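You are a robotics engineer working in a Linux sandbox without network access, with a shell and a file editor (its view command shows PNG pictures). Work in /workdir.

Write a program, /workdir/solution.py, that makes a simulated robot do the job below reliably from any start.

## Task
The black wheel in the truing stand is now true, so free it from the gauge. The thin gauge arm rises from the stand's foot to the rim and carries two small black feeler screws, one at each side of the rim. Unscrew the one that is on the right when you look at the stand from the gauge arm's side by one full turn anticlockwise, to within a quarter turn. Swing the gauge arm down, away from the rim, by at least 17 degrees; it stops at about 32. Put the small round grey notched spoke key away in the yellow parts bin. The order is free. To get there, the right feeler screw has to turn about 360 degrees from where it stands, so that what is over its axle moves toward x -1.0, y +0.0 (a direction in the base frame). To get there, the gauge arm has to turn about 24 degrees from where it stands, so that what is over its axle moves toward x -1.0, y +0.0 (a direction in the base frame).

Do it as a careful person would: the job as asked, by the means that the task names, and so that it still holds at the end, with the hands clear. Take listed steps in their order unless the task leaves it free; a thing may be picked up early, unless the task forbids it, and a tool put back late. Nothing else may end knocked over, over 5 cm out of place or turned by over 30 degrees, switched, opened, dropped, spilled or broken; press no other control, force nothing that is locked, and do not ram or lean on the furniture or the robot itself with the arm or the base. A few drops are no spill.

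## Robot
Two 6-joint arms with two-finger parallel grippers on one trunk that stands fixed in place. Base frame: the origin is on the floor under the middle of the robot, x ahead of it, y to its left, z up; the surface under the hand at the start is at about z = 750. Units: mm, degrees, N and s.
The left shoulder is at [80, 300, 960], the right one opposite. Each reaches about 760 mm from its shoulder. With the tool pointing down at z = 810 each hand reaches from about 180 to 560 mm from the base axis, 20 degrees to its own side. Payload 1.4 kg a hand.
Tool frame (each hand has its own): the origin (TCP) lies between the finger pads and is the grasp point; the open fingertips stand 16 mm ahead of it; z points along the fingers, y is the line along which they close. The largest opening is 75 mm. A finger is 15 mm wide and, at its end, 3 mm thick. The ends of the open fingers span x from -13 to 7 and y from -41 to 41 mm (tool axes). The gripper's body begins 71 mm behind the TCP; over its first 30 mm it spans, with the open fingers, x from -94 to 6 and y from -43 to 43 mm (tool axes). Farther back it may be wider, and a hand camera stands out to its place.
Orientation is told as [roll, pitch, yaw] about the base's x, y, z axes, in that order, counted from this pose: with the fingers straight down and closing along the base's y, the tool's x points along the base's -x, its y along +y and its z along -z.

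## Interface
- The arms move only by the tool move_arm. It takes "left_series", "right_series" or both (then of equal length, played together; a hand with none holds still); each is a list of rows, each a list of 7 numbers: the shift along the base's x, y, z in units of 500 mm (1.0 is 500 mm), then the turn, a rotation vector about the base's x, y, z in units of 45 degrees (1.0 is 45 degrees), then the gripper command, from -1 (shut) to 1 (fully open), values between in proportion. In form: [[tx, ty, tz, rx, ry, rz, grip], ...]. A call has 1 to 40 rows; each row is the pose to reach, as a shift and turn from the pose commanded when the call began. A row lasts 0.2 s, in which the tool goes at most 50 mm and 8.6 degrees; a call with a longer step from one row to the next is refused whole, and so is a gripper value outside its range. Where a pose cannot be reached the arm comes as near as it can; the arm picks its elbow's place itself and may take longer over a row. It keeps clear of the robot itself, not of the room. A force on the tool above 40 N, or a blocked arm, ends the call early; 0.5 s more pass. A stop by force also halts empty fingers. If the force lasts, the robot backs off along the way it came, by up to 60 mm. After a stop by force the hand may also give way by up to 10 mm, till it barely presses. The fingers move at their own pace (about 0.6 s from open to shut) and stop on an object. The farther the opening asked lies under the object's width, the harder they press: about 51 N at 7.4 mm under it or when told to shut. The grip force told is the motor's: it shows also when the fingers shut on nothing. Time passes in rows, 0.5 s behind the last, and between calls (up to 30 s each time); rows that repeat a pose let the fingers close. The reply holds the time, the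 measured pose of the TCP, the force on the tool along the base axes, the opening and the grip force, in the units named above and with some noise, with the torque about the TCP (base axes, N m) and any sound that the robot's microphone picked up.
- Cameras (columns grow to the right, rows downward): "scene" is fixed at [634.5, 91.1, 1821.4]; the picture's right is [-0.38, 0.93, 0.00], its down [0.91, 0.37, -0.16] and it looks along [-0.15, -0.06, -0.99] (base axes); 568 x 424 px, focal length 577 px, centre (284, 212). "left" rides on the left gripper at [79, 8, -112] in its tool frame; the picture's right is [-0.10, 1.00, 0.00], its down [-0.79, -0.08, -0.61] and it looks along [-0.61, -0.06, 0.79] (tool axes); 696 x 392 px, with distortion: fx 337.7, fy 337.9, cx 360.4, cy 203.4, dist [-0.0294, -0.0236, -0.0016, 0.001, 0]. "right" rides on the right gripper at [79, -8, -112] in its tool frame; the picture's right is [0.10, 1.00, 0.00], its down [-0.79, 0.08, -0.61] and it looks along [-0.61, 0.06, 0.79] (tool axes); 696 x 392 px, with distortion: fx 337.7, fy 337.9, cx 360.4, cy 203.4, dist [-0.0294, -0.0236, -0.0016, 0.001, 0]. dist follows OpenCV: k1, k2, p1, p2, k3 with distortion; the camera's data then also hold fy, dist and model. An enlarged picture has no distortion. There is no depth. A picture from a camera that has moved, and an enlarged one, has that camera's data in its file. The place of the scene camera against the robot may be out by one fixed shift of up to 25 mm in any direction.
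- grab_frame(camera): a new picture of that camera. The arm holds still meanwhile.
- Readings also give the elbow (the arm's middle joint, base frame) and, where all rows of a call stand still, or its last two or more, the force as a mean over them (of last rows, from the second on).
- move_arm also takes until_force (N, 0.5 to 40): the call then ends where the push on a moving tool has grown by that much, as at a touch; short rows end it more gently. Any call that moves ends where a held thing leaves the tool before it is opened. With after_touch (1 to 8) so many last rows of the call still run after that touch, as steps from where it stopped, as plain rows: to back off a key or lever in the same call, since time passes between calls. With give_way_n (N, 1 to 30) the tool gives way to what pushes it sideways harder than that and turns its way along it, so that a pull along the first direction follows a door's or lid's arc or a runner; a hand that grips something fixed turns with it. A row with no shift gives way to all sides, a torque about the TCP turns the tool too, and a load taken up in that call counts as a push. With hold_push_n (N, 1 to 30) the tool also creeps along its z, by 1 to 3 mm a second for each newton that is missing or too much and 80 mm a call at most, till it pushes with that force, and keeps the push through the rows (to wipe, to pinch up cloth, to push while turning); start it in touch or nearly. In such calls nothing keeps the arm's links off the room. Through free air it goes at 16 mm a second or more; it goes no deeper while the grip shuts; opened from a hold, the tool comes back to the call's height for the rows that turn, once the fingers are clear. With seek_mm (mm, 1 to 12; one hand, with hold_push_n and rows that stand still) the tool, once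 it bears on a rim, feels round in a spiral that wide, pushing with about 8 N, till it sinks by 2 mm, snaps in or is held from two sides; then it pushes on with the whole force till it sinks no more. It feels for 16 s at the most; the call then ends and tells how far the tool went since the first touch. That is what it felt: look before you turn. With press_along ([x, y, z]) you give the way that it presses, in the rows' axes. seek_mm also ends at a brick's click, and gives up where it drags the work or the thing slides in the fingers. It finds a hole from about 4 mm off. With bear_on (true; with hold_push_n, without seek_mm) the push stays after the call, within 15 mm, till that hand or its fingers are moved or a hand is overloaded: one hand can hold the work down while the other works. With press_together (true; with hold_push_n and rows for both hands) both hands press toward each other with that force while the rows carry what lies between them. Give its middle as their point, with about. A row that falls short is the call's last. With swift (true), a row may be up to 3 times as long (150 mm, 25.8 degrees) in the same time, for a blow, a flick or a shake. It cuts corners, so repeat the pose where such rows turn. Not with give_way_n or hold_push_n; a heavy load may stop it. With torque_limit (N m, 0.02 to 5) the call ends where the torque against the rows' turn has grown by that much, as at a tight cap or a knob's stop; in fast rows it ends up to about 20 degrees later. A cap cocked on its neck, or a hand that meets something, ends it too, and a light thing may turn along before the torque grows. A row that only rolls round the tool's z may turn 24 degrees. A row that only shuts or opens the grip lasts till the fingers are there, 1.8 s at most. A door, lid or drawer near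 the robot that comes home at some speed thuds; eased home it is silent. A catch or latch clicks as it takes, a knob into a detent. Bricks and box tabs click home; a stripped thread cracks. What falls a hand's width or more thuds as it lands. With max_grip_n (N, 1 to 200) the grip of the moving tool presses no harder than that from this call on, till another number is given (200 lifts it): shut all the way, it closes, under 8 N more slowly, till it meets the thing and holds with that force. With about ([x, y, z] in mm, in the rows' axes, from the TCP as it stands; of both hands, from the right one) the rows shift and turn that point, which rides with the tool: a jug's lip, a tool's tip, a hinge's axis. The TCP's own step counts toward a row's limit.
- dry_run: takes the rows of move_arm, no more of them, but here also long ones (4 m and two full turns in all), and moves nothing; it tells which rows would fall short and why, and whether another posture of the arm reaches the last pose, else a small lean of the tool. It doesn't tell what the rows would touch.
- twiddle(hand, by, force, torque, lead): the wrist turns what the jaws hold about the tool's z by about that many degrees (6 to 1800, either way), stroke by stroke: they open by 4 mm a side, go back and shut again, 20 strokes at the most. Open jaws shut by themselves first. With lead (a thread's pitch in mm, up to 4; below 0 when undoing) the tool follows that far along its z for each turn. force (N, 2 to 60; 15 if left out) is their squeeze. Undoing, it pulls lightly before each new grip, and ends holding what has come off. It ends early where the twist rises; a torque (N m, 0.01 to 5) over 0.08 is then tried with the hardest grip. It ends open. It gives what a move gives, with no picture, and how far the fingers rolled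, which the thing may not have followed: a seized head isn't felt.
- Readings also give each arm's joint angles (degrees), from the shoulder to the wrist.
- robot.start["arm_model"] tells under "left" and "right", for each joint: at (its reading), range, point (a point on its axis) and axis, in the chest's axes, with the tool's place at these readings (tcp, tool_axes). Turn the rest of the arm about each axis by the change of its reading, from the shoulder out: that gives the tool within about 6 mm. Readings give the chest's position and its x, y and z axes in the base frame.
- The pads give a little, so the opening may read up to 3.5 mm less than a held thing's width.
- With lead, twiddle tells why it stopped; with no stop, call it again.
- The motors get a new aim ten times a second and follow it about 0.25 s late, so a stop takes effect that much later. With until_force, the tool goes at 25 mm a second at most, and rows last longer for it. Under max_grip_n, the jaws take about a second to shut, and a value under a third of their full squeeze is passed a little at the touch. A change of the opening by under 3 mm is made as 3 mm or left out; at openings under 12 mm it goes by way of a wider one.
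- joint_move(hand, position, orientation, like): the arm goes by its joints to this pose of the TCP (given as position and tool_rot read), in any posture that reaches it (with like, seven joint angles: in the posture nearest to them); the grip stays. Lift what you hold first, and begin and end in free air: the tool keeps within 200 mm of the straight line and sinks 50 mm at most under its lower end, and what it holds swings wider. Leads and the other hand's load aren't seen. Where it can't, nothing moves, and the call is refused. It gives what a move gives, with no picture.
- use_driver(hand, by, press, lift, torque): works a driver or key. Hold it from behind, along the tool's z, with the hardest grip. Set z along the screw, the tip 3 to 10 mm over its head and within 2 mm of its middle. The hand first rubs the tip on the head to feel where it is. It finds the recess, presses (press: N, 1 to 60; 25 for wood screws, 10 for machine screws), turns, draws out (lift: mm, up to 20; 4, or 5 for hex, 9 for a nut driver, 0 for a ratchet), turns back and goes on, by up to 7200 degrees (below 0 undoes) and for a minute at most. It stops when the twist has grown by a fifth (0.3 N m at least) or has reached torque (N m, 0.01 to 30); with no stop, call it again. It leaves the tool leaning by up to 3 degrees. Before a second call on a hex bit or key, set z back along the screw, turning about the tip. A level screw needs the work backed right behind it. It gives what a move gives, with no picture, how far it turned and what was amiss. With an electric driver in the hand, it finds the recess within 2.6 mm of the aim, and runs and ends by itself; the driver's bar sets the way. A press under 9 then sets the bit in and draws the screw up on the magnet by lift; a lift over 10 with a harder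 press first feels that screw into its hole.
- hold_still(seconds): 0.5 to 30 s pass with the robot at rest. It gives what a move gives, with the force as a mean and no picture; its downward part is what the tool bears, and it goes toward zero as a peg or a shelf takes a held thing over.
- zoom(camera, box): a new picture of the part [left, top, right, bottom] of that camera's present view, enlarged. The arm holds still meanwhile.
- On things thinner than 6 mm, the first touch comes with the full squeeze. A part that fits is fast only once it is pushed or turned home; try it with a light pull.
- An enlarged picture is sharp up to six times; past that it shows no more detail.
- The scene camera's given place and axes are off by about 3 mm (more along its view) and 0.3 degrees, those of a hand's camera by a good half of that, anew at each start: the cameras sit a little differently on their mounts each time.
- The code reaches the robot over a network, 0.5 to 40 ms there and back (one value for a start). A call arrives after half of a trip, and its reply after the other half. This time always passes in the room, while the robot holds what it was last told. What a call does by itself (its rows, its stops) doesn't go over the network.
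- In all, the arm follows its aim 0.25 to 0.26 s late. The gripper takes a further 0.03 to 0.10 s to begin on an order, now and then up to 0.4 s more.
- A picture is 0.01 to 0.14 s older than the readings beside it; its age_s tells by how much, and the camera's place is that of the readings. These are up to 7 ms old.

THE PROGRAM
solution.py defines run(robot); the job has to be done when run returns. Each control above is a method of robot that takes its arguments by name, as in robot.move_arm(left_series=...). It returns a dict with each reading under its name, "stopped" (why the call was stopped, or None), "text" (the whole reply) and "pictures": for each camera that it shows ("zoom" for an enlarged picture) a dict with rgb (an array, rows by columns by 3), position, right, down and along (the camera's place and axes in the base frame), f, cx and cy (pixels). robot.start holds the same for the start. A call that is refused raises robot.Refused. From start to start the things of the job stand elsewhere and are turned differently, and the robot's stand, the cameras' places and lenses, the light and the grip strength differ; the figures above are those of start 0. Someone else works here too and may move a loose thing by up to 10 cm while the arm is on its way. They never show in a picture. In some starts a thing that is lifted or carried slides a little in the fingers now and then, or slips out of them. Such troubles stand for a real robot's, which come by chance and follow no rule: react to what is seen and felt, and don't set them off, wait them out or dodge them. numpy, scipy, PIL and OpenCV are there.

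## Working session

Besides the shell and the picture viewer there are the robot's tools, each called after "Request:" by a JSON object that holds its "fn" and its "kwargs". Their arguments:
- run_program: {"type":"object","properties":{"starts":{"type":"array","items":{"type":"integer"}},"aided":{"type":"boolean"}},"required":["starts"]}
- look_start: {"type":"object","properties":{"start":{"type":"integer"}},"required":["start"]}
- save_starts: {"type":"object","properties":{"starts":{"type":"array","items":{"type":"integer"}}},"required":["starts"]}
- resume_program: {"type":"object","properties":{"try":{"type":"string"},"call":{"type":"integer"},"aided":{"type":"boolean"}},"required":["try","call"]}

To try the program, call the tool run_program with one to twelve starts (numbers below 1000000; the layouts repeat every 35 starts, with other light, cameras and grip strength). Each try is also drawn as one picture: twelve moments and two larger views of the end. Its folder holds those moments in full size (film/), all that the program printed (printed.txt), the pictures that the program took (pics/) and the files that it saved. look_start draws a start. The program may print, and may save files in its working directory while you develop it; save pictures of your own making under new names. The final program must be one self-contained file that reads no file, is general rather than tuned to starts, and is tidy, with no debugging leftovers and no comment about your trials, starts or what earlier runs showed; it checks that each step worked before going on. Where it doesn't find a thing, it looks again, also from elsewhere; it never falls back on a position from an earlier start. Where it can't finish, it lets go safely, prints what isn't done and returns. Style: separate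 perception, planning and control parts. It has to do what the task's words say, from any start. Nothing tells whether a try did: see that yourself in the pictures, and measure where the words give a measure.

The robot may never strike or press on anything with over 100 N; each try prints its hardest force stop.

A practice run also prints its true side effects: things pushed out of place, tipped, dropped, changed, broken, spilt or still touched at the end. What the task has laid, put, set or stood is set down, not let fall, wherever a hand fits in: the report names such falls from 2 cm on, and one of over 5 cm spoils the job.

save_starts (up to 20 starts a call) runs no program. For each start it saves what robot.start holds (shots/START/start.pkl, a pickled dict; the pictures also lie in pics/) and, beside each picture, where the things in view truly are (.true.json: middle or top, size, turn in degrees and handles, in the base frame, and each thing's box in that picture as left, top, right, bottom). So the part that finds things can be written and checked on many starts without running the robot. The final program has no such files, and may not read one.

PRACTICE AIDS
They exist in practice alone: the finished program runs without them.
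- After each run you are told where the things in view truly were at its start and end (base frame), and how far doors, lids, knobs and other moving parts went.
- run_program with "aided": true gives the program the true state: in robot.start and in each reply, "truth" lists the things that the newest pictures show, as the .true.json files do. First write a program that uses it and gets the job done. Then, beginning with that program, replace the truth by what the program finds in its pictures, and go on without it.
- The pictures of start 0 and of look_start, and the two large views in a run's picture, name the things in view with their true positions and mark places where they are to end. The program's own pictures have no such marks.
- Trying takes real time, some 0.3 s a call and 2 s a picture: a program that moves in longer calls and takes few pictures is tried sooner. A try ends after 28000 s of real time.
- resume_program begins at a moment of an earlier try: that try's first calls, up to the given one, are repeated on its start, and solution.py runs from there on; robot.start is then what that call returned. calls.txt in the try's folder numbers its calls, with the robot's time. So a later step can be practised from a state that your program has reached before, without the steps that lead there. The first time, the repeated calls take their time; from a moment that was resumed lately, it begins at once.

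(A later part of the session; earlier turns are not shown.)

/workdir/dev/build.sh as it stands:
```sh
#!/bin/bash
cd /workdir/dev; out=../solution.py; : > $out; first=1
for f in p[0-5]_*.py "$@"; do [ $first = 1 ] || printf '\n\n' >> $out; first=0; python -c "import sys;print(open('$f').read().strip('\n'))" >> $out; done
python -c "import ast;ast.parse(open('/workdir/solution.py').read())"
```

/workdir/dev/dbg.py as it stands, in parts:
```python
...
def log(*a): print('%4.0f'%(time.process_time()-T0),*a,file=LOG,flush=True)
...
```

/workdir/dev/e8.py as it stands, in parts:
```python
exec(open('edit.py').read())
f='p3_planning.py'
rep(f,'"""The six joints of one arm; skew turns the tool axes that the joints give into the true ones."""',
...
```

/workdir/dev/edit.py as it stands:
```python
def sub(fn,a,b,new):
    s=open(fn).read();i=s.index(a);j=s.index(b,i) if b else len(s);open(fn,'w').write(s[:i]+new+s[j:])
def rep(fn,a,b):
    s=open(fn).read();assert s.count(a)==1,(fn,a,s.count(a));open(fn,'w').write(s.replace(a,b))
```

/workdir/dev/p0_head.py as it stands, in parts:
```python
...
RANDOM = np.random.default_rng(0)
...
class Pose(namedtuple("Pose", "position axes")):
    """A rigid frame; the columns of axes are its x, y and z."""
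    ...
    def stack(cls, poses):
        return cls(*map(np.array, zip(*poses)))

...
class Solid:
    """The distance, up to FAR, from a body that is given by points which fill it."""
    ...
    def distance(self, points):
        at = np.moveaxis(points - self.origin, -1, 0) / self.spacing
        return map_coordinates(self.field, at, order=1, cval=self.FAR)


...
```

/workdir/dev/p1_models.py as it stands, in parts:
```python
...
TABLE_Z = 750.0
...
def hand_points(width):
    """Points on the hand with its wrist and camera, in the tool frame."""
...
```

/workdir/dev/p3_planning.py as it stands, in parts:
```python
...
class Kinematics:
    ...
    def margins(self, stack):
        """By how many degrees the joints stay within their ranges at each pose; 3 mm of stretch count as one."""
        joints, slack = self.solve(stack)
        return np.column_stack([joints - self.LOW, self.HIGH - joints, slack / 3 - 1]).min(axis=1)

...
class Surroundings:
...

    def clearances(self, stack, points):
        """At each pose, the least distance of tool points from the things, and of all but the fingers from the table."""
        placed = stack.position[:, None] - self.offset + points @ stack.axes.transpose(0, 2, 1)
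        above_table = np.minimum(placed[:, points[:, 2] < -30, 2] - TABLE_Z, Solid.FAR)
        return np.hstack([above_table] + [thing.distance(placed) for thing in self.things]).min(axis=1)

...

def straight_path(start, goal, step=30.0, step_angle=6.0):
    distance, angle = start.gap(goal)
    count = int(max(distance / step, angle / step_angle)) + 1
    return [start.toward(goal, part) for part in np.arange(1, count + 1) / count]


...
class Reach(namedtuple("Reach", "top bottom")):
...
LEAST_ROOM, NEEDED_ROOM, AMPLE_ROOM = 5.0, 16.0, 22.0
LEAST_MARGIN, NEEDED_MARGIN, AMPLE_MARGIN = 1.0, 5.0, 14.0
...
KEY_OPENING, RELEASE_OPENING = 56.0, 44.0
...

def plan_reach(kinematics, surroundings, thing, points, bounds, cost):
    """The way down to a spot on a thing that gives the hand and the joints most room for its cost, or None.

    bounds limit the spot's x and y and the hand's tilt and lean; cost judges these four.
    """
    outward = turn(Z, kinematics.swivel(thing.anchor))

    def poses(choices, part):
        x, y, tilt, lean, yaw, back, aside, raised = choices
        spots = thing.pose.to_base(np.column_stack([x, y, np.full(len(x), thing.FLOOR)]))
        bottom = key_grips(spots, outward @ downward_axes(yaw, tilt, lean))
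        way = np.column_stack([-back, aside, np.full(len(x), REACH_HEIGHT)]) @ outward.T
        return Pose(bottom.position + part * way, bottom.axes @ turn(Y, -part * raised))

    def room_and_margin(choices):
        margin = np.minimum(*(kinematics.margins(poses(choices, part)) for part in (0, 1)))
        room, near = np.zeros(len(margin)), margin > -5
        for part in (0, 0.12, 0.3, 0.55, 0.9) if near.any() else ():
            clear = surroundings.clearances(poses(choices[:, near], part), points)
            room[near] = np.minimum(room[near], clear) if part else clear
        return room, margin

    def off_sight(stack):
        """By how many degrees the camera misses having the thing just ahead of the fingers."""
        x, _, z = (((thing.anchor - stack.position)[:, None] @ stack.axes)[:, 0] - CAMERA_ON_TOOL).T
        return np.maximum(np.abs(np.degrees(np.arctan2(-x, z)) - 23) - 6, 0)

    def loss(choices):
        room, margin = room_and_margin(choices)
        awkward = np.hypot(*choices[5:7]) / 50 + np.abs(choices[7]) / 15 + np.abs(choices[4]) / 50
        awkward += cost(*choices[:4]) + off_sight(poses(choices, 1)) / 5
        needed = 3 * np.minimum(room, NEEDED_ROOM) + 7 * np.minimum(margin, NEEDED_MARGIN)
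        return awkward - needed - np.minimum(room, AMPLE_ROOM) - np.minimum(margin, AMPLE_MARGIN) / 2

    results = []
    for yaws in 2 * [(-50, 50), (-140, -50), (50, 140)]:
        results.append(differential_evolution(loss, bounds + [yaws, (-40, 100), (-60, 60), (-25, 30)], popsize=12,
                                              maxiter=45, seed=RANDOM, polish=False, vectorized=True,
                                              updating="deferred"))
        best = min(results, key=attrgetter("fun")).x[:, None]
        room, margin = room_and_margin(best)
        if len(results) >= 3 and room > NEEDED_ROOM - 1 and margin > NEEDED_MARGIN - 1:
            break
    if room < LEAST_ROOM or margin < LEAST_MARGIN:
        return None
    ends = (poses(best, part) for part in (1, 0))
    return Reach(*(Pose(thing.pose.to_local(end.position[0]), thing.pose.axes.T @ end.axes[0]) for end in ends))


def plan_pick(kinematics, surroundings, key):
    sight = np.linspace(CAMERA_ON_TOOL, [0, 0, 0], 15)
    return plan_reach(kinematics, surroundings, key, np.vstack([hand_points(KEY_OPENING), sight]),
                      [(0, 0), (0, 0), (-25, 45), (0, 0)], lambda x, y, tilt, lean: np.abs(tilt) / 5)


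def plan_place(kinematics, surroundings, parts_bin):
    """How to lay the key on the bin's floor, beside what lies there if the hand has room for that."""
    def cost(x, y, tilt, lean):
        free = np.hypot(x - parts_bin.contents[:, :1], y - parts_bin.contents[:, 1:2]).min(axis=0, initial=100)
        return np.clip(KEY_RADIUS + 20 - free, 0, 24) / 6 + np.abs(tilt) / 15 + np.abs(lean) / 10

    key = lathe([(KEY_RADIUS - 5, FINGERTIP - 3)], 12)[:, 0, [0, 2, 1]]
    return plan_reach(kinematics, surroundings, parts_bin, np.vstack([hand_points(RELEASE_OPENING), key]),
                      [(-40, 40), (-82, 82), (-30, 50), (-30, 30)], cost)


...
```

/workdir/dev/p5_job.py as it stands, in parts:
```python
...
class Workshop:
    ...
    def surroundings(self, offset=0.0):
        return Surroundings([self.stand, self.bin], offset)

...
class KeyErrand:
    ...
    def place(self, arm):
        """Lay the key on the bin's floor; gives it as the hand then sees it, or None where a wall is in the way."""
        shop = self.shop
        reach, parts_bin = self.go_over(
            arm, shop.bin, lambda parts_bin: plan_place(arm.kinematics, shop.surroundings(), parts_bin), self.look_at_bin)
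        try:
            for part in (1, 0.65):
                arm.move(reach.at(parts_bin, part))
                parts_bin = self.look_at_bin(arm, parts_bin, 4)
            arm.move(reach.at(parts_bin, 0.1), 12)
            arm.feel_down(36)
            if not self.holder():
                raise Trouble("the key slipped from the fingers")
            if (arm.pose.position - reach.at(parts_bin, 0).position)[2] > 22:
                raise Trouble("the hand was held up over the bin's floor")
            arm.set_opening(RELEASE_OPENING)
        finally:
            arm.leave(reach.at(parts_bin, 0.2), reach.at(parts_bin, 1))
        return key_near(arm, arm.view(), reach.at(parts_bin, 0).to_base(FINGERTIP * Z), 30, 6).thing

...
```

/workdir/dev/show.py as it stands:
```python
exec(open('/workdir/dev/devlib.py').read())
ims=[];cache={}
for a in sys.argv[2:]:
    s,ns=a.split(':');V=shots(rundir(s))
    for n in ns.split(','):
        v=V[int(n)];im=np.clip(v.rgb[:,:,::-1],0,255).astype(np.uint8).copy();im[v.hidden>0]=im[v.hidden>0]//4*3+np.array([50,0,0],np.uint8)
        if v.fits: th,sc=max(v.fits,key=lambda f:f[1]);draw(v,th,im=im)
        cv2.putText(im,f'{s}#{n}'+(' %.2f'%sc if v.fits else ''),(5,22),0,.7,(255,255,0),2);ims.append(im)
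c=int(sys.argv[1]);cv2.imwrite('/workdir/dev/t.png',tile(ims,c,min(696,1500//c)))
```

```bash
cd /workdir/dev; python - <<'E'
exec(open('edit.py').read())
f='p3_planning.py'
sub(f,'    results = []\n    for yaws','    if room < LEAST_ROOM','''    results = []
    for yaws, region in 2 * list(product([(-50, 50), (-140, -50), (50, 140)], regions)):
        results.append(differential_evolution(loss, region + [yaws, (-40, 100), (-60, 60), (-25, 30)], popsize=12,
                                              maxiter=60, seed=RANDOM, polish=False, vectorized=True,
                                              updating="deferred"))
        best = min(results, key=attrgetter("fun")).x[:, None]
        room, margin = room_and_margin(best)
        if len(results) % len(regions) == 0 and room > NEEDED_ROOM and margin > NEEDED_MARGIN:
            break
''')
rep(f,'thing, points, bounds, cost):','thing, points, regions, cost):')
rep(f,"    bounds limit the spot's x and y and the hand's tilt and lean; cost judges these four.","    Each region bounds the spot's x and y and the hand's tilt and lean; cost judges these four.")
rep(f,'[(0, 0), (0, 0), (-25, 45), (0, 0)], lambda','[[(0, 0), (0, 0), (-25, 45), (0, 0)]], lambda')
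rep(f,'[(-40, 40), (-82, 82), (-30, 50), (-30, 30)], cost)','[[(-40, 40), ys, (-30, 50), (-30, 30)] for ys in ((-82, 0), (0, 82))], cost)')
E
(python t_plan.py 4 15 17 23 27 9 13 4 15 17 2 1 14 > a.txt &  python t_plan.py 22 26 6 31 21 3 28 9 13 17 0 20 29 30 > b.txt; wait); cat a.txt b.txt
```

```text
4 pick [32 38  0] room 23 marg 19 top [-77 -16] | bin [651 309] -2 [ 34 -59] [ 88   0 -25] room 11 marg 5 top [-38   4] 54 0 13
15 pick [-38  10   0] room 20 marg 14 top [-50  16] | bin [646 257] 172 [-33 -22] [-98  -6  24] room 11 marg 5 top [-35  14] 40 0 14
17 pick [-19  16   0] room 40 marg 15 top [-76   3] | bin [639 320] 65 [-36  -7] [ 78  -3 -17] room 7 marg 6 top [-37  11] 38 0 13
23 pick [-21  28   0] room 34 marg 14 top [-76  36] | bin [641 297] -8 [ 31 -50] [ 83   6 -22] room 14 marg 5 top [-38  -4] 44 0 14
27 pick [-49   5   0] room 37 marg 14 top [-45  -1] | bin [577 377] 64 [  7 -79] [-25  43   3] room 19 marg 14 top [  1 -18] 68 0 2
9 pick [-8 13  0] room 23 marg 16 top [-62 -13] | bin [597 303] 104 [  1 -78] [16 40 -1] room 20 marg 14 top [ 8 10] 67 0 3
13 pick [-121  -18    0] room 22 marg 18 top [-39   1] | bin [614 356] 109 [ -3 -79] [22 47 -5] room 20 marg 17 top [13  0] 70 1 3
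4 pick [31 39  0] room 24 marg 18 top [-73 -15] | bin [651 309] -2 [ 35 -53] [ 88   0 -25] room 11 marg 5 top [-38   8] 48 0 14
15 pick [-73   7   0] room 22 marg 10 top [-64  10] | bin [646 257] 172 [-33 -23] [-98  -3  24] room 12 marg 5 top [-38   5] 40 0 13
17 pick [-27  16   0] room 40 marg 14 top [-47  54] | bin [639 320] 65 [-39  18] [ 66  -4 -15] room 8 marg 5 top [-24  -5] 21 0 12
2 pick [19  1  0] room 35 marg 22 top [ 1 -3] | bin [243 595] -51 [  2 -56] [39  0 -1] room 22 marg 22 top [2 0] 47 0 2
1 pick [ 0 26  0] room 18 marg 14 top [-84 -13] | bin [630 280] -90 [  0 -52] [ 0 20  0] room 21 marg 16 top [-34   6] 43 0 2
14 pick [-28  12   0] room 40 marg 13 top [-59  18] | bin [608 243] -112 [  1 -53] [-22  16  -1] room 23 marg 15 top [-22  11] 43 0 2
22 pick [-64  -6   0] room 22 marg 14 top [-58 -10] | bin [600 346] 108 [  1 -74] [18 38  1] room 20 marg 12 top [15 11] 65 0 2
26 pick [-7 30  0] room 23 marg 37 top [-57   3] | bin [617 288] 170 [-26 -34] [-98  -9  16] room 18 marg 5 top [-32   2] 40 0 5
6 pick [-140  -19    0] room 22 marg 9 top [-47  -3] | bin [599 269] 6 [26 80] [-81 -18  18] room 17 marg 9 top [-25 -12] 19 1 5
31 pick [-120  -20    0] room 23 marg 16 top [-12   3] | bin [548 273] 97 [-2 76] [  7 -14  -1] room 21 marg 5 top [  5 -10] 24 0 2
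21 pick [-23   5   0] room 29 marg 14 top [-50  18] | bin [509 289] 65 [15 73] [-26 -17   9] room 22 marg 15 top [19  0] 36 0 3
3 pick [-138  -20    0] room 24 marg 10 top [-26  11] | bin [607 276] 17 [27 75] [-71 -18  20] room 17 marg 7 top [-3  7] 14 1 5
28 pick [-32   5   0] room 33 marg 14 top [-57  14] | bin [601 314] 24 [22 79] [-63 -18  16] room 19 marg 5 top [-9 -9] 19 0 5
9 pick [-24  12   0] room 24 marg 14 top [-57 -13] | bin [597 303] 104 [-18 -76] [ 16  38 -12] room 19 marg 16 top [11  7] 72 0 10
13 pick [-122  -18    0] room 22 marg 17 top [-50   5] | bin [614 356] 109 [  0 -79] [18 49  1] room 20 marg 15 top [12  4] 69 1 9
17 pick [-18  17   0] room 40 marg 15 top [-67  21] | bin [639 320] 65 [  2 -81] [-23  50  -1] room 19 marg 11 top [  3 -16] 70 0 2
0 pick [-25  11   0] room 30 marg 16 top [-42  12] | bin [595 295] -94 [  2 -59] [-2 16 -2] room 22 marg 18 top [-20   4] 48 0 2
20 pick [ 7 17  0] room 17 marg 13 top [-69 -18] | bin [570 293] -82 [  0 -64] [7 3 0] room 22 marg 14 top [-22  -7] 54 0 2
29 pick [-72   0   0] room 23 marg 13 top [-55  11] | bin [499 285] 25 [ 0 70] [-64 -17   1] room 22 marg 15 top [-5 -4] 25 0 5
30 pick [ 6 30  0] room 24 marg 40 top [-39 -17] | bin [557 333] 179 [-22 -45] [-91  -2  13] room 22 marg 15 top [-18  -7] 46 0 5
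```

```bash
cd /workdir/dev; python - <<'E'
exec(open('edit.py').read())
f='p3_planning.py'
sub(f,'    def clearances(','def straight_path','''    def distances(self, stack, points):
        """At each pose, the distances of tool points from the things, and of all but the fingers from the table."""
        placed = stack.position[:, None] - self.offset + points @ stack.axes.transpose(0, 2, 1)
        above_table = np.minimum(placed[:, points[:, 2] < -30, 2] - TABLE_Z, Solid.FAR)
        return np.hstack([above_table] + [thing.distance(placed) for thing in self.things])

    def clearance(self, poses, points):
        return self.distances(Pose.stack(poses), points).min()


''')
sub(f,'    def room_and_margin(','    def off_sight','''    def measures(choices):
        """The hand's least room, how much of it is short of room, and the joints' least margin."""
        margin = np.minimum(*(kinematics.margins(poses(choices, part)) for part in (0, 1)))
        room, crowding, near = np.zeros(len(margin)), np.full(len(margin), 100.0), margin > -5
        distances = np.hstack([surroundings.distances(poses(choices[:, near], part), points)
                               for part in (0, 0.12, 0.3, 0.55, 0.9)])
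        room[near] = distances.min(axis=1)
        crowding[near] = np.sqrt(np.maximum(NEEDED_ROOM - distances, 0).sum(axis=1))
        return room, crowding, margin

''')
rep(f,'        room, margin = room_and_margin(choices)\n','        room, crowding, margin = measures(choices)\n')
rep(f,'needed = 3 * np.minimum(room, NEEDED_ROOM) + 7 * np.minimum(margin, NEEDED_MARGIN)','needed = 2 * np.minimum(room, NEEDED_ROOM) - crowding + 7 * np.minimum(margin, NEEDED_MARGIN)')
sub(f,'    results = []\n    for yaws','    if room < LEAST_ROOM','''    results = []
    for _ in range(2):
        for yaws, region in product([(-50, 50), (-140, -50), (50, 140)], regions):
            bounds = region + [yaws, (-40, 100), (-60, 60), (-25, 30)]
            results.append(differential_evolution(loss, bounds, popsize=10, maxiter=60, seed=RANDOM, polish=False,
                                                  vectorized=True, updating="deferred"))
        best = min(results, key=attrgetter("fun")).x[:, None]
        room, _, margin = measures(best)
        if room > NEEDED_ROOM:
            break
''')
E
(python t_plan.py 4 15 17 23 27 9 13 4 15 17 2 1  > a.txt &  python t_plan.py 22 26 6 31 17 3 28 9 13 17 0 20 29 30 > b.txt; wait); cat a.txt b.txt
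```

```text
4 pick [-132  -20    0] room 25 marg 14 top [-30   5] | bin [651 309] -2 [ 35 -78] [ 86   0 -25] room 11 marg 5 top [-38  20] 71 0 15
15 pick [-89  10   0] room 21 marg 13 top [-45  42] | bin [646 257] 172 [-33 -46] [-96  -8  24] room 12 marg 5 top [-38 -11] 54 0 15
17 pick [-24  16   0] room 40 marg 15 top [-44  29] | bin [639 320] 65 [-37   8] [ 69   1 -14] room 7 marg 5 top [-39   4] 26 0 13
23 pick [-17  29   0] room 36 marg 14 top [-64  36] | bin [641 297] -8 [ 29 -44] [ 82  27 -19] room 14 marg 5 top [-29  36] 37 0 7
27 pick [-11   6   0] room 23 marg 14 top [-50 -24] | bin [577 377] 64 [  0 -78] [-29  42   1] room 19 marg 15 top [  3 -18] 69 0 6
9 pick [-2 12  0] room 21 marg 13 top [-43  15] | bin [597 303] 104 [  1 -75] [12 39  2] room 20 marg 14 top [15 10] 65 0 6
13 pick [-117  -18    0] room 22 marg 15 top [-48   0] | bin [614 356] 109 [ -4 -79] [21 49 -4] room 20 marg 13 top [10  8] 70 1 7
4 pick [-130  -18    0] room 22 marg 15 top [-34  23] | bin [651 309] -2 [ 35 -77] [ 86  -2 -25] room 11 marg 5 top [-36  28] 71 0 16
15 pick [-84  11   0] room 20 marg 14 top [-51  35] | bin [646 257] 172 [-29 -75] [ 82  44 -21] room 16 marg 5 top [-5 11] 75 0 8
17 pick [-22  16   0] room 40 marg 15 top [-71  -6] | bin [639 320] 65 [-39   2] [ 72  -1 -15] room 7 marg 5 top [-28  17] 32 0 14
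2 pick [20 -2  0] room 36 marg 22 top [  5 -22] | bin [243 595] -51 [  0 -61] [38  3 -1] room 22 marg 25 top [-6 -5] 51 0 7
1 pick [-136  -18    0] room 27 marg 7 top [-38  23] | bin [630 280] -90 [ -5 -54] [ 0 18  3] room 22 marg 15 top [-29   1] 47 1 6
22 pick [-76  -1   0] room 27 marg 15 top [-44  -7] | bin [600 346] 108 [ -3 -78] [17 43 -1] room 20 marg 15 top [14  0] 69 1 7
26 pick [-122  -12    0] room 22 marg 18 top [-5 -5] | bin [617 288] 170 [-25 -36] [-100   -6   16] room 19 marg 5 top [-29 -16] 41 0 7
6 pick [-139  -22    0] room 23 marg 10 top [-54  -2] | bin [599 269] 6 [ 24 -47] [ 94 -10 -16] room 20 marg 7 top [-21  16] 38 1 7
31 pick [-126  -20    0] room 23 marg 18 top [ 0 -8] | bin [548 273] 97 [ 2 75] [  9 -13   2] room 20 marg 6 top [-5  0] 26 1 7
17 pick [-19  16   0] room 40 marg 14 top [-56  38] | bin [639 320] 65 [ 22 -77] [-49  48  25] room 12 marg 12 top [-12 -44] 67 0 13
3 pick [-139  -15    0] room 24 marg 9 top [-42   0] | bin [607 276] 17 [ 22 -46] [106  -8 -14] room 22 marg 8 top [-21  26] 36 1 6
28 pick [-33   6   0] room 32 marg 15 top [-25  25] | bin [601 314] 24 [ 18 -46] [112  -5 -12] room 21 marg 7 top [-23  20] 36 0 7
9 pick [-33  12   0] room 22 marg 15 top [-70   0] | bin [597 303] 104 [ -3 -76] [14 40 -1] room 20 marg 16 top [11 15] 67 0 7
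13 pick [-123  -19    0] room 24 marg 14 top [-26  -2] | bin [614 356] 109 [  5 -80] [17 44  3] room 19 marg 14 top [5 9] 70 1 7
17 pick [-17  16   0] room 40 marg 14 top [-57  19] | bin [639 320] 65 [ 10 -78] [-19  49   4] room 17 marg 13 top [  7 -16] 67 0 14
0 pick [-34  10   0] room 30 marg 14 top [-45  17] | bin [595 295] -94 [ -2 -67] [-5 11  1] room 21 marg 14 top [-9  3] 57 0 7
20 pick [-129  -13    0] room 23 marg 14 top [-28  19] | bin [570 293] -82 [  0 -62] [ 8 10  1] room 21 marg 20 top [-21  -3] 53 1 6
29 pick [-70   1   0] room 26 marg 15 top [-28  -1] | bin [499 285] 25 [ 3 31] [-65 -13   2] room 22 marg 14 top [-4  1] 21 0 7
30 pick [-109   -8    0] room 24 marg 22 top [0 1] | bin [557 333] 179 [-21 -61] [-92   1  13] room 21 marg 14 top [-17  -7] 60 0 6
```

```bash
cd /workdir/dev; python - <<'E'
exec(open('edit.py').read())
f='p3_planning.py'
rep(f,'''    return plan_reach(kinematics, surroundings, parts_bin, np.vstack([hand_points(RELEASE_OPENING), key]),
                      [[(-40, 40), ys, (-30, 50), (-30, 30)] for ys in ((-82, 0), (0, 82))], cost)
''','''    regions = [[(-40, 40), ys, tilts, (-30, 30)]
               for ys, tilts in (((-82, 82), (-30, 30)), ((-82, -60), (35, 52)), ((60, 82), (25, 52)))]
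    points = np.vstack([hand_points(RELEASE_OPENING), key])
    return plan_reach(kinematics, surroundings, parts_bin, points, regions, cost)
''')
E
(python t_plan.py 4 15 17 23 27 9 13 4 15 17  > a.txt &  python t_plan.py 22 26 6 31 17 3 28 23 17 29 30 > b.txt; wait); cut -d'|' -f2 a.txt b.txt
```

```text
 bin [651 309] -2 [ 35 -62] [ 86   1 -25] room 11 marg 5 top [-38 -14] 56 0 21
 bin [646 257] 172 [-29 -69] [ 80  43 -20] room 16 marg 5 top [ 0 27] 70 0 10
 bin [639 320] 65 [  7 -80] [-24  50   3] room 18 marg 13 top [  5 -17] 69 0 10
 bin [641 297] -8 [ 29 -47] [ 82  22 -20] room 14 marg 5 top [-26  42] 39 0 20
 bin [577 377] 64 [ 14 -80] [-26  39   8] room 19 marg 15 top [ -5 -13] 69 0 11
 bin [597 303] 104 [ -3 -76] [16 38 -4] room 20 marg 14 top [11 13] 67 0 10
 bin [614 356] 109 [  0 -78] [17 49  2] room 19 marg 14 top [ 9 13] 69 1 11
 bin [651 309] -2 [ 35 -76] [ 86  -1 -25] room 11 marg 5 top [-37   7] 70 0 24
 bin [646 257] 172 [-29 -79] [ 78  47 -18] room 16 marg 6 top [-4  0] 79 0 11
 bin [639 320] 65 [  7 -79] [-24  49   2] room 18 marg 11 top [  3 -23] 69 0 11
 bin [600 346] 108 [ -9 -78] [18 38 -4] room 19 marg 13 top [7 8] 70 1 10
 bin [617 288] 170 [-26 -45] [-99 -13  16] room 17 marg 6 top [-32 -23] 48 0 10
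 bin [599 269] 6 [ 22 -50] [ 95 -10 -14] room 21 marg 5 top [-20  17] 40 1 9
 bin [548 273] 97 [ 1 75] [  5 -14  -1] room 20 marg 5 top [ 3 -1] 27 1 10
 bin [639 320] 65 [ 12 -79] [-27  49   8] room 19 marg 13 top [  9 -12] 68 0 10
 bin [607 276] 17 [ 22 -46] [107  -7 -14] room 22 marg 8 top [-21  16] 36 1 10
 bin [601 314] 24 [ 21 -50] [113 -12 -14] room 21 marg 6 top [-15   5] 40 0 10
 bin [641 297] -8 [ 30 -57] [ 82  22 -20] room 14 marg 5 top [-27  40] 49 0 21
 bin [639 320] 65 [  5 -79] [-29  49   6] room 20 marg 11 top [  8 -15] 68 0 10
 bin [499 285] 25 [-2 73] [-64 -16   0] room 21 marg 14 top [-6  1] 28 0 11
 bin [557 333] 179 [-21 -55] [-90  -1  13] room 21 marg 14 top [-20  13] 54 0 11
```

```bash
cd /workdir/dev; sed -i 's/position)\[2\] > 22:/position)[2] > 28:/' p5_job.py; ./build.sh dbg.py; cat > brief.sh <<'E'
#!/bin/bash
# key lines of the latest run of each start
for s in "$@"; do d=$(ls -d /workdir/runs/*_start$s | tail -1); echo "== $s"; grep -E "reach|touch|EXC|NO PLAN|opening 0|skew" $d/log.txt | sed -n '1,/DONE Key/p' | head -${N:-16} | cut -c1-135; done
E
chmod +x brief.sh
```

```text
(no output)
```

Request:
{"fn": "run_program", "kwargs": {"starts": [87,39,57,61,41,72,85,83]}}

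```text
start 87: the program ran to its end; ended at 280 s after 157 calls; force stops 0; side effects: none; picture: runs/015_start87/film.png
truly, at the start (base frame, mm): right feeler screw middle [714.0, -57.0, 1020.0], turned to -0.0 degrees (shut 2160.0, open -1440.0); gauge arm middle [787.0, 3.0, 916.0], turned to 0.5 degrees (shut 0.0, open 32.0); round spoke key middle [545.0, 121.0, 753.0], turned -154.0 degrees; yellow parts bin middle [639.0, 320.0, 812.0], turned 65.0 degrees; axle washer middle [565.0, 316.0, 755.0], turned 65.0 degrees; axle washer middle [602.0, 324.0, 755.0], turned 65.0 degrees; axle washer middle [607.0, 369.0, 755.0], turned 65.0 degrees; axle washer middle [644.0, 331.0, 755.0], turned 65.0 degrees; left feeler screw middle [713.0, 37.0, 1025.0], turned to 0.0 degrees (shut 2160.0, open -1440.0)
truly, at the end (base frame, mm): right feeler screw middle [657.0, -54.0, 942.0], turned to -370.8 degrees (shut 2160.0, open -1440.0); gauge arm middle [765.0, 5.0, 873.0], turned to 22.4 degrees (shut 0.0, open 32.0); round spoke key middle [535.0, 123.0, 753.0], turned -155.0 degrees; yellow parts bin middle [639.0, 320.0, 812.0], turned 65.0 degrees
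truly, parts that move: right feeler screw turns from 2160 (shut) to -1440 (open) degrees: -0 at the start, -370.8 to -0 on the way, -370.8 at the end; gauge arm turns from 0 (shut) to 32 (open) degrees: 0.5 at the start, 0.5 to 23 on the way, 22.4 at the end; left feeler screw turns from 2160 (shut) to -1440 (open) degrees: 0 at the start, 0 to 0 on the way, 0 at the end; spoke nipple turns from 720 (shut) to -900 (open) degrees: 0 at the start, -40 to 0 on the way, -40 at the end; spoke nipple turns from 720 (shut) to -900 (open) degrees: -40 at the start, -40 to -40 on the way, -40 at the end; spoke nipple turns from 720 (shut) to -900 (open) degrees: -15 at the start, -15 to -15 on the way, -15 at the end; left handwheel turns from 540 (shut) to -5400 (open) degrees: 0 at the start, 0 to 0 on the way, 0 at the end; left axle cup slides from 3 (shut) to -30 (open) mm: 0 at the start, 0 to 0 on the way, 0 at the end
Not done: the spoke key is not put away (the bin is no longer where it was)
pics 55 cpu 64 ["EXC attempt Trouble('the bin is no longer where it was')", "EXC attempt Trouble('the bin is no longer where it was')", "EXC attempt Trouble('the bin is no longer where it was')", "EXC attempt Trouble('the bin is no longer where it was')", "EXC attempt Trouble('the bin is no longer where it was')"]

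start 39: the program ran to its end; ended at 209 s after 152 calls; force stops 0; side effects: none; picture: runs/015_start39/film.png
truly, at the start (base frame, mm): right feeler screw middle [664.0, -57.0, 1020.0], turned to -0.0 degrees (shut 2160.0, open -1440.0); gauge arm middle [737.0, 3.0, 916.0], turned to 0.5 degrees (shut 0.0, open 32.0); round spoke key middle [556.0, 140.0, 753.0], turned 83.0 degrees; yellow parts bin middle [651.0, 309.0, 812.0], turned -2.0 degrees; axle washer middle [618.0, 375.0, 755.0], turned -2.0 degrees; axle washer middle [640.0, 344.0, 755.0], turned -2.0 degrees; axle washer middle [663.0, 309.0, 755.0], turned -2.0 degrees; axle washer middle [682.0, 358.0, 755.0], turned -2.0 degrees; left feeler screw middle [663.0, 37.0, 1025.0], turned to 0.0 degrees (shut 2160.0, open -1440.0); narrow clear bag middle [744.0, 126.0, 772.0]; thick cardboard core middle [799.0, -260.0, 787.0], turned -90.0 degrees; spoke nipple middle [702.0, -6.0, 981.0], turned to -15.0 degrees (shut 720.0, open -900.0)
truly, at the end (base frame, mm): right feeler screw middle [600.0, -53.0, 929.0], turned to -358.9 degrees (shut 2160.0, open -1440.0); gauge arm middle [712.0, 5.0, 866.0], turned to 25.6 degrees (shut 0.0, open 32.0); round spoke key middle [688.0, 256.0, 757.0], turned -59.0 degrees; yellow parts bin middle [651.0, 309.0, 812.0], turned -2.0 degrees
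truly, parts that move: right feeler screw turns from 2160 (shut) to -1440 (open) degrees: -0 at the start, -358.9 to -0 on the way, -358.9 at the end; gauge arm turns from 0 (shut) to 32 (open) degrees: 0.5 at the start, 0.5 to 25.6 on the way, 25.6 at the end; left feeler screw turns from 2160 (shut) to -1440 (open) degrees: 0 at the start, 0 to 0 on the way, 0 at the end; spoke nipple turns from 720 (shut) to -900 (open) degrees: -15 at the start, -15 to -15 on the way, -15 at the end; spoke nipple turns from 720 (shut) to -900 (open) degrees: 0 at the start, 0 to 0 on the way, 0 at the end; spoke nipple turns from 720 (shut) to -900 (open) degrees: 0 at the start, 0 to 0 on the way, 0 at the end; spoke nipple turns from 720 (shut) to -900 (open) degrees: -15 at the start, -15 to -15 on the way, -15 at the end; left handwheel turns from 540 (shut) to -5400 (open) degrees: 0 at the start, 0 to 0 on the way, 0 at the end
pics 48 cpu 34 []

start 57: the program ran to its end; ended at 298 s after 176 calls; force stops 0; side effects: none; picture: runs/015_start57/film.png
truly, at the start (base frame, mm): right feeler screw middle [664.0, -7.0, 1020.0], turned to -0.0 degrees (shut 2160.0, open -1440.0); gauge arm middle [737.0, 53.0, 916.0], turned to 0.5 degrees (shut 0.0, open 32.0); round spoke key middle [472.0, 197.0, 753.0], turned -125.0 degrees; yellow parts bin middle [600.0, 346.0, 812.0], turned 108.0 degrees; axle washer middle [549.0, 293.0, 755.0], turned 108.0 degrees; axle washer middle [543.0, 359.0, 755.0], turned 108.0 degrees; axle washer middle [570.0, 324.0, 755.0], turned 108.0 degrees; axle washer middle [596.0, 357.0, 755.0], turned 108.0 degrees; left feeler screw middle [663.0, 87.0, 1025.0], turned to 0.0 degrees (shut 2160.0, open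 -1440.0); narrow clear bag middle [744.0, 176.0, 772.0]; spoke nipple middle [680.0, 39.0, 1019.0], turned to -40.0 degrees (shut 720.0, open -900.0); spoke nipple middle [702.0, 44.0, 981.0], turned to -15.0 degrees (shut 720.0, open -900.0); thick cardboard core middle [799.0, -210.0, 787.0], turned -90.0 degrees
truly, at the end (base frame, mm): right feeler screw middle [606.0, -4.0, 939.0], turned to -363.5 degrees (shut 2160.0, open -1440.0); gauge arm middle [715.0, 56.0, 871.0], turned to 23.1 degrees (shut 0.0, open 32.0); round spoke key middle [470.0, 200.0, 753.0], turned -122.0 degrees; yellow parts bin middle [600.0, 346.0, 812.0], turned 108.0 degrees
truly, parts that move: right feeler screw turns from 2160 (shut) to -1440 (open) degrees: -0 at the start, -363.5 to 1.6 on the way, -363.5 at the end; gauge arm turns from 0 (shut) to 32 (open) degrees: 0.5 at the start, 0.5 to 23.4 on the way, 23.1 at the end; left feeler screw turns from 2160 (shut) to -1440 (open) degrees: 0 at the start, 0 to 0 on the way, 0 at the end; spoke nipple turns from 720 (shut) to -900 (open) degrees: -40 at the start, -40 to -40 on the way, -40 at the end; spoke nipple turns from 720 (shut) to -900 (open) degrees: -15 at the start, -15 to -15 on the way, -15 at the end; spoke nipple turns from 720 (shut) to -900 (open) degrees: 0 at the start, 0 to 0 on the way, 0 at the end; spoke nipple turns from 720 (shut) to -900 (open) degrees: 0 at the start, 0 to 0 on the way, 0 at the end; spoke nipple turns from 720 (shut) to -900 (open) degrees: 0 at the start, 0 to 0 on the way, 0 at the end
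Not done: the spoke key is not put away (the bin is no longer where it was)
pics 60 cpu 69 ["EXC attempt Trouble('the bin is no longer where it was')", "EXC attempt Trouble('the bin is no longer where it was')", "EXC attempt Trouble('the bin is no longer where it was')", "EXC attempt Trouble('the bin is no longer where it was')", "EXC attempt Trouble('the bin is no longer where it was')"]

start 61: the program ran to its end; ended at 221 s after 163 calls; force stops 0; side effects: none; picture: runs/015_start61/film.png
truly, at the start (base frame, mm): right feeler screw middle [664.0, -7.0, 1020.0], turned to -0.0 degrees (shut 2160.0, open -1440.0); gauge arm middle [737.0, 53.0, 916.0], turned to 0.5 degrees (shut 0.0, open 32.0); round spoke key middle [465.0, 217.0, 753.0], turned -69.0 degrees; yellow parts bin middle [617.0, 288.0, 812.0], turned 170.0 degrees; axle washer middle [579.0, 244.0, 755.0], turned 170.0 degrees; axle washer middle [605.0, 290.0, 755.0], turned 170.0 degrees; axle washer middle [623.0, 251.0, 755.0], turned 170.0 degrees; axle washer middle [641.0, 218.0, 755.0], turned 170.0 degrees; left feeler screw middle [663.0, 87.0, 1025.0], turned to 0.0 degrees (shut 2160.0, open -1440.0); narrow clear bag middle [744.0, 176.0, 772.0]; spoke nipple middle [702.0, 44.0, 981.0], turned to -15.0 degrees (shut 720.0, open -900.0); thick cardboard core middle [799.0, -210.0, 787.0], turned -90.0 degrees
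truly, at the end (base frame, mm): right feeler screw middle [604.0, -3.0, 934.0], turned to -350.4 degrees (shut 2160.0, open -1440.0); gauge arm middle [714.0, 56.0, 869.0], turned to 24.2 degrees (shut 0.0, open 32.0); round spoke key middle [651.0, 323.0, 757.0], turned -49.0 degrees; yellow parts bin middle [617.0, 288.0, 812.0], turned 170.0 degrees
truly, parts that move: right feeler screw turns from 2160 (shut) to -1440 (open) degrees: -0 at the start, -350.4 to 0.9 on the way, -350.4 at the end; gauge arm turns from 0 (shut) to 32 (open) degrees: 0.5 at the start, 0.5 to 24.2 on the way, 24.2 at the end; left feeler screw turns from 2160 (shut) to -1440 (open) degrees: 0 at the start, 0 to 0 on the way, 0 at the end; spoke nipple turns from 720 (shut) to -900 (open) degrees: -15 at the start, -15 to -15 on the way, -15 at the end; spoke nipple turns from 720 (shut) to -900 (open) degrees: 0 at the start, 0 to 0 on the way, 0 at the end; spoke nipple turns from 720 (shut) to -900 (open) degrees: -15 at the start, -15 to -15 on the way, -15 at the end; spoke nipple turns from 720 (shut) to -900 (open) degrees: 0 at the start, 0 to 0 on the way, 0 at the end; spoke nipple turns from 720 (shut) to -900 (open) degrees: 0 at the start, 0 to 0 on the way, 0 at the end
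pics 60 cpu 49 []

start 41: the program ran to its end; ended at 209 s after 153 calls; force stops 0; side effects: none; picture: runs/015_start41/film.png
truly, at the start (base frame, mm): right feeler screw middle [664.0, -107.0, 1020.0], turned to -0.0 degrees (shut 2160.0, open -1440.0); gauge arm middle [737.0, -47.0, 916.0], turned to 0.5 degrees (shut 0.0, open 32.0); round spoke key middle [576.0, 98.0, 753.0], turned -106.0 degrees; yellow parts bin middle [599.0, 269.0, 812.0], turned 6.0 degrees; axle washer middle [583.0, 302.0, 755.0], turned 6.0 degrees; axle washer middle [611.0, 270.0, 755.0], turned 6.0 degrees; axle washer middle [623.0, 322.0, 755.0], turned 6.0 degrees; spoke nipple middle [702.0, -56.0, 981.0], turned to -15.0 degrees (shut 720.0, open -900.0); thick cardboard core middle [799.0, -310.0, 787.0], turned -90.0 degrees; left feeler screw middle [663.0, -13.0, 1025.0], turned to 0.0 degrees (shut 2160.0, open -1440.0); spoke nipple middle [732.0, -58.0, 950.0], turned to -190.0 degrees (shut 720.0, open -900.0); narrow clear bag middle [744.0, 76.0, 772.0]
truly, at the end (base frame, mm): right feeler screw middle [605.0, -104.0, 936.0], turned to -354.4 degrees (shut 2160.0, open -1440.0); gauge arm middle [714.0, -45.0, 870.0], turned to 23.8 degrees (shut 0.0, open 32.0); round spoke key middle [627.0, 226.0, 757.0], turned 131.0 degrees; yellow parts bin middle [599.0, 269.0, 812.0], turned 6.0 degrees
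truly, parts that move: right feeler screw turns from 2160 (shut) to -1440 (open) degrees: -0 at the start, -354.4 to 1.4 on the way, -354.4 at the end; gauge arm turns from 0 (shut) to 32 (open) degrees: 0.5 at the start, 0.5 to 23.8 on the way, 23.8 at the end; spoke nipple turns from 720 (shut) to -900 (open) degrees: -15 at the start, -15 to -15 on the way, -15 at the end; left feeler screw turns from 2160 (shut) to -1440 (open) degrees: 0 at the start, 0 to 0 on the way, 0 at the end; spoke nipple turns from 720 (shut) to -900 (open) degrees: -190 at the start, -190 to -190 on the way, -190 at the end; spoke nipple turns from 720 (shut) to -900 (open) degrees: 0 at the start, 0 to 0 on the way, 0 at the end; spoke nipple turns from 720 (shut) to -900 (open) degrees: 0 at the start, 0 to 0 on the way, 0 at the end; left handwheel turns from 540 (shut) to -5400 (open) degrees: 0 at the start, 0 to 0 on the way, 0 at the end
pics 48 cpu 29 []

start 72: the simulator could not run this start; take another

start 85: the program ran to its end; ended at 299 s after 195 calls; force stops 0; side effects: none; picture: runs/015_start85/film.png
truly, at the start (base frame, mm): right feeler screw middle [714.0, -107.0, 1020.0], turned to -0.0 degrees (shut 2160.0, open -1440.0); gauge arm middle [787.0, -47.0, 916.0], turned to 0.5 degrees (shut 0.0, open 32.0); round spoke key middle [508.0, 99.0, 753.0], turned 56.0 degrees; yellow parts bin middle [646.0, 257.0, 812.0], turned 172.0 degrees; axle washer middle [609.0, 212.0, 755.0], turned 172.0 degrees; axle washer middle [634.0, 259.0, 755.0], turned 172.0 degrees; axle washer middle [653.0, 221.0, 755.0], turned 172.0 degrees; axle washer middle [671.0, 188.0, 755.0], turned 172.0 degrees; spoke nipple middle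 [752.0, -56.0, 981.0], turned to -15.0 degrees (shut 720.0, open -900.0); left feeler screw middle [713.0, -13.0, 1025.0], turned to 0.0 degrees (shut 2160.0, open -1440.0)
truly, at the end (base frame, mm): right feeler screw middle [653.0, -103.0, 928.0], turned to -363.1 degrees (shut 2160.0, open -1440.0); gauge arm middle [765.0, -43.0, 865.0], turned to 25.9 degrees (shut 0.0, open 32.0); round spoke key middle [486.0, 22.0, 753.0], turned 56.0 degrees; yellow parts bin middle [646.0, 257.0, 812.0], turned 172.0 degrees
truly, parts that move: right feeler screw turns from 2160 (shut) to -1440 (open) degrees: -0 at the start, -363.2 to 3 on the way, -363.1 at the end; gauge arm turns from 0 (shut) to 32 (open) degrees: 0.5 at the start, 0.5 to 25.9 on the way, 25.9 at the end; spoke nipple turns from 720 (shut) to -900 (open) degrees: -15 at the start, -15 to -15 on the way, -15 at the end; left feeler screw turns from 2160 (shut) to -1440 (open) degrees: 0 at the start, 0 to 0 on the way, 0 at the end; spoke nipple turns from 720 (shut) to -900 (open) degrees: 0 at the start, 0 to 0 on the way, 0 at the end; spoke nipple turns from 720 (shut) to -900 (open) degrees: 0 at the start, 0 to 0 on the way, 0 at the end; spoke nipple turns from 720 (shut) to -900 (open) degrees: -15 at the start, -15 to -15 on the way, -15 at the end; spoke nipple turns from 720 (shut) to -900 (open) degrees: -190 at the start, -190 to -190 on the way, -190 at the end
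Not done: the spoke key is not put away (the bin is no longer where it was)
pics 77 cpu 63 ["EXC attempt Trouble('the key is no longer where it was')", "EXC attempt Trouble('the bin is no longer where it was')", "EXC attempt Trouble('the bin is no longer where it was')", "EXC attempt Trouble('the bin is no longer where it was')", "EXC attempt Trouble('the bin is no longer where it was')"]

start 83: the program ran to its end; ended at 311 s after 167 calls; force stops 0; side effects: none; picture: runs/015_start83/film.png
truly, at the start (base frame, mm): right feeler screw middle [664.0, -7.0, 1020.0], turned to -0.0 degrees (shut 2160.0, open -1440.0); gauge arm middle [737.0, 53.0, 916.0], turned to 0.5 degrees (shut 0.0, open 32.0); round spoke key middle [559.0, 202.0, 753.0], turned -99.0 degrees; yellow parts bin middle [614.0, 356.0, 812.0], turned 109.0 degrees; axle washer middle [557.0, 368.0, 755.0], turned 109.0 degrees; axle washer middle [610.0, 367.0, 755.0], turned 109.0 degrees; left feeler screw middle [663.0, 87.0, 1025.0], turned to 0.0 degrees (shut 2160.0, open -1440.0); narrow clear bag middle [744.0, 176.0, 772.0]; spoke nipple middle [702.0, 44.0, 981.0], turned to -15.0 degrees (shut 720.0, open -900.0); thick cardboard core middle [799.0, -210.0, 787.0], turned -90.0 degrees
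truly, at the end (base frame, mm): right feeler screw middle [605.0, -3.0, 937.0], turned to -367.5 degrees (shut 2160.0, open -1440.0); gauge arm middle [714.0, 56.0, 870.0], turned to 23.6 degrees (shut 0.0, open 32.0); round spoke key middle [555.0, 200.0, 753.0], turned -101.0 degrees; yellow parts bin middle [614.0, 356.0, 812.0], turned 109.0 degrees
truly, parts that move: right feeler screw turns from 2160 (shut) to -1440 (open) degrees: -0 at the start, -367.5 to 0.1 on the way, -367.5 at the end; gauge arm turns from 0 (shut) to 32 (open) degrees: 0.5 at the start, 0.5 to 23.6 on the way, 23.6 at the end; left feeler screw turns from 2160 (shut) to -1440 (open) degrees: 0 at the start, 0 to 0 on the way, 0 at the end; spoke nipple turns from 720 (shut) to -900 (open) degrees: -15 at the start, -15 to -15 on the way, -15 at the end; spoke nipple turns from 720 (shut) to -900 (open) degrees: 0 at the start, 0 to 0 on the way, 0 at the end; spoke nipple turns from 720 (shut) to -900 (open) degrees: -15 at the start, -15 to -15 on the way, -15 at the end; spoke nipple turns from 720 (shut) to -900 (open) degrees: 0 at the start, 0 to 0 on the way, 0 at the end; spoke nipple turns from 720 (shut) to -900 (open) degrees: 0 at the start, 0 to 0 on the way, 0 at the end
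Not done: the spoke key is not put away (the bin is no longer where it was)
pics 56 cpu 87 ["EXC attempt Trouble('the bin is no longer where it was')", "EXC attempt Trouble('the bin is no longer where it was')", "EXC attempt Trouble('the bin is no longer where it was')", "EXC attempt Trouble('the bin is no longer where it was')", "EXC attempt Trouble('the bin is no longer where it was')"]
```

```bash
cd /workdir; for s in 87 57 85 83; do echo $s; grep -E "reach|bin " runs/015_start$s/log.txt | grep -v EXC | sed -n 2,7p | cut -c1-140; done; cd dev; python show.py 2 $(for s in 87 57 85 83; do echo -n "$s:"; grep -B1 -m1 "EXC attempt Trouble('the bin" ../runs/015_start$s/log.txt | grep -o '#[0-9]*' | tr -d '#\n'; echo -n " "; done)
```

```text
87
   2 reach [553.2 112.9 766.9] [-7.8 19.8  0. ] top [482.2 110.4 926.9] [-7.8 20.5  0. ] room 39 margin 14
  13 reach [712.3 288.9 769.5] [-24.8  49.3   4.5] top [722.4 280.4 929.5] [-26.4  59.3   5.8] room 19 margin 5
  14 #20 bin 0.408 [631.2 296.4 758.9] yaw 64.5 d [-17.8 -17.1   8.9] rot [-7.3  1.9 -0.2]
  15 #22 bin 0.994 [649.  313.7 742.4] yaw 64.8 d [-2.2 -0.1 -7.6] rot [-0.3  0.2  0.5]
  25 reach [712.3 289.9 769.1] [-24.   50.    3.3] top [722.6 279.1 929.1] [-25.3  60.7   4.3] room 20 margin 6
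  25 #23 bin 0.452 [672.3 305.7 741.9] yaw 66.5 d [23.3 -7.9 -8.1] rot [1.  2.9 1.8]
57
   9 reach [472.9 187.3 766.1] [-78.2  -0.6   0. ] top [418.2 185.1 926.1] [-78.2   0.6   0. ] room 23 margin 18
  20 reach [668.3 350.7 770.2] [22.4 46.8 -6.4] top [677.9 349.1 930.2] [24.2 56.  -7.9] room 20 margin 15
  21 #25 bin 0.442 [607.9 342.6 745.6] yaw 107.0 d [ 7.1  7.9 -4.4] rot [-0.2  2.6 -0.8]
  22 #27 bin 0.991 [600.8 334.7 753.6] yaw 107.9 d [-2.3 -3.3  3.6] rot [-0.   0.1 -1.1]
  31 reach [665.  354.1 769.2] [18.5 45.   0.2] top [675.5 365.2 929.2] [18.5 55.4  0.2] room 20 margin 13
  32 #28 bin 0.476 [568.7 340.5 704.9] yaw -70.9 d [-32.1   5.8 -45.1] rot [  -2.9   -2.3 -178.8]
85
   8 reach [503.7 114.  766.6] [-78.6   8.    0. ] top [450.6 139.2 926.6] [-78.6   7.7   0. ] room 24 margin 15
   9 #21 bin 0.992 [640.9 273.7 750.7] yaw 172.3 d [ 0.7 -1.3  0.7] rot [-0.   0.   0.2]
  10 reach [482.   37.6 766.9] [-31.9  14.8   0. ] top [435.2  83.  926.9] [-31.9  14.4  -0. ] room 40 margin 14
  22 reach [673.6 335.6 772.3] [ 79.6  46.5 -19. ] top [670.6 342.7 932.3] [ 89.9  60.8 -27.3] room 16 margin 5
  22 #45 bin 0.336 [654.3 287.5 744.1] yaw 170.3 d [13.5 13.9 -5.9] rot [-1.7  1.8 -1.9]
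  23 #47 bin 0.992 [641.  273.5 751. ] yaw 172.3 d [ 0.8 -1.8  1. ] rot [-0.1  0.   0.1]
83
   3 reach [539.6 202.7 766.9] [-117.8  -18.9    0. ] top [523.4 211.5 926.9] [-117.8  -17.2   -0. ] room 21 margin 14
  13 reach [661.5 383.2 770.1] [18.6 37.3  0. ] top [662.9 386.  930.1] [18.6 43.   0. ] room 19 margin 12
  14 #20 bin 0.842 [647.  366.3 758.6] yaw -70.6 d [50.5  5.7  8.6] rot [  -3.9   -3.3 -179.4]
  15 #22 bin 0.988 [596.4 360.7 760.5] yaw 108.8 d [-4.  -0.4 10.5] rot [-0.   0.1 -0.3]
  26 reach [662.5 381.  770.5] [20.2 37.9 -2.2] top [662.6 381.8 930.5] [20.5 43.  -2.3] room 18 margin 13
  27 #23 bin 0.878 [642.1 362.3 753.1] yaw 110.3 d [45.7  1.6  3.1] rot [-2.4  6.2  1.4]
```

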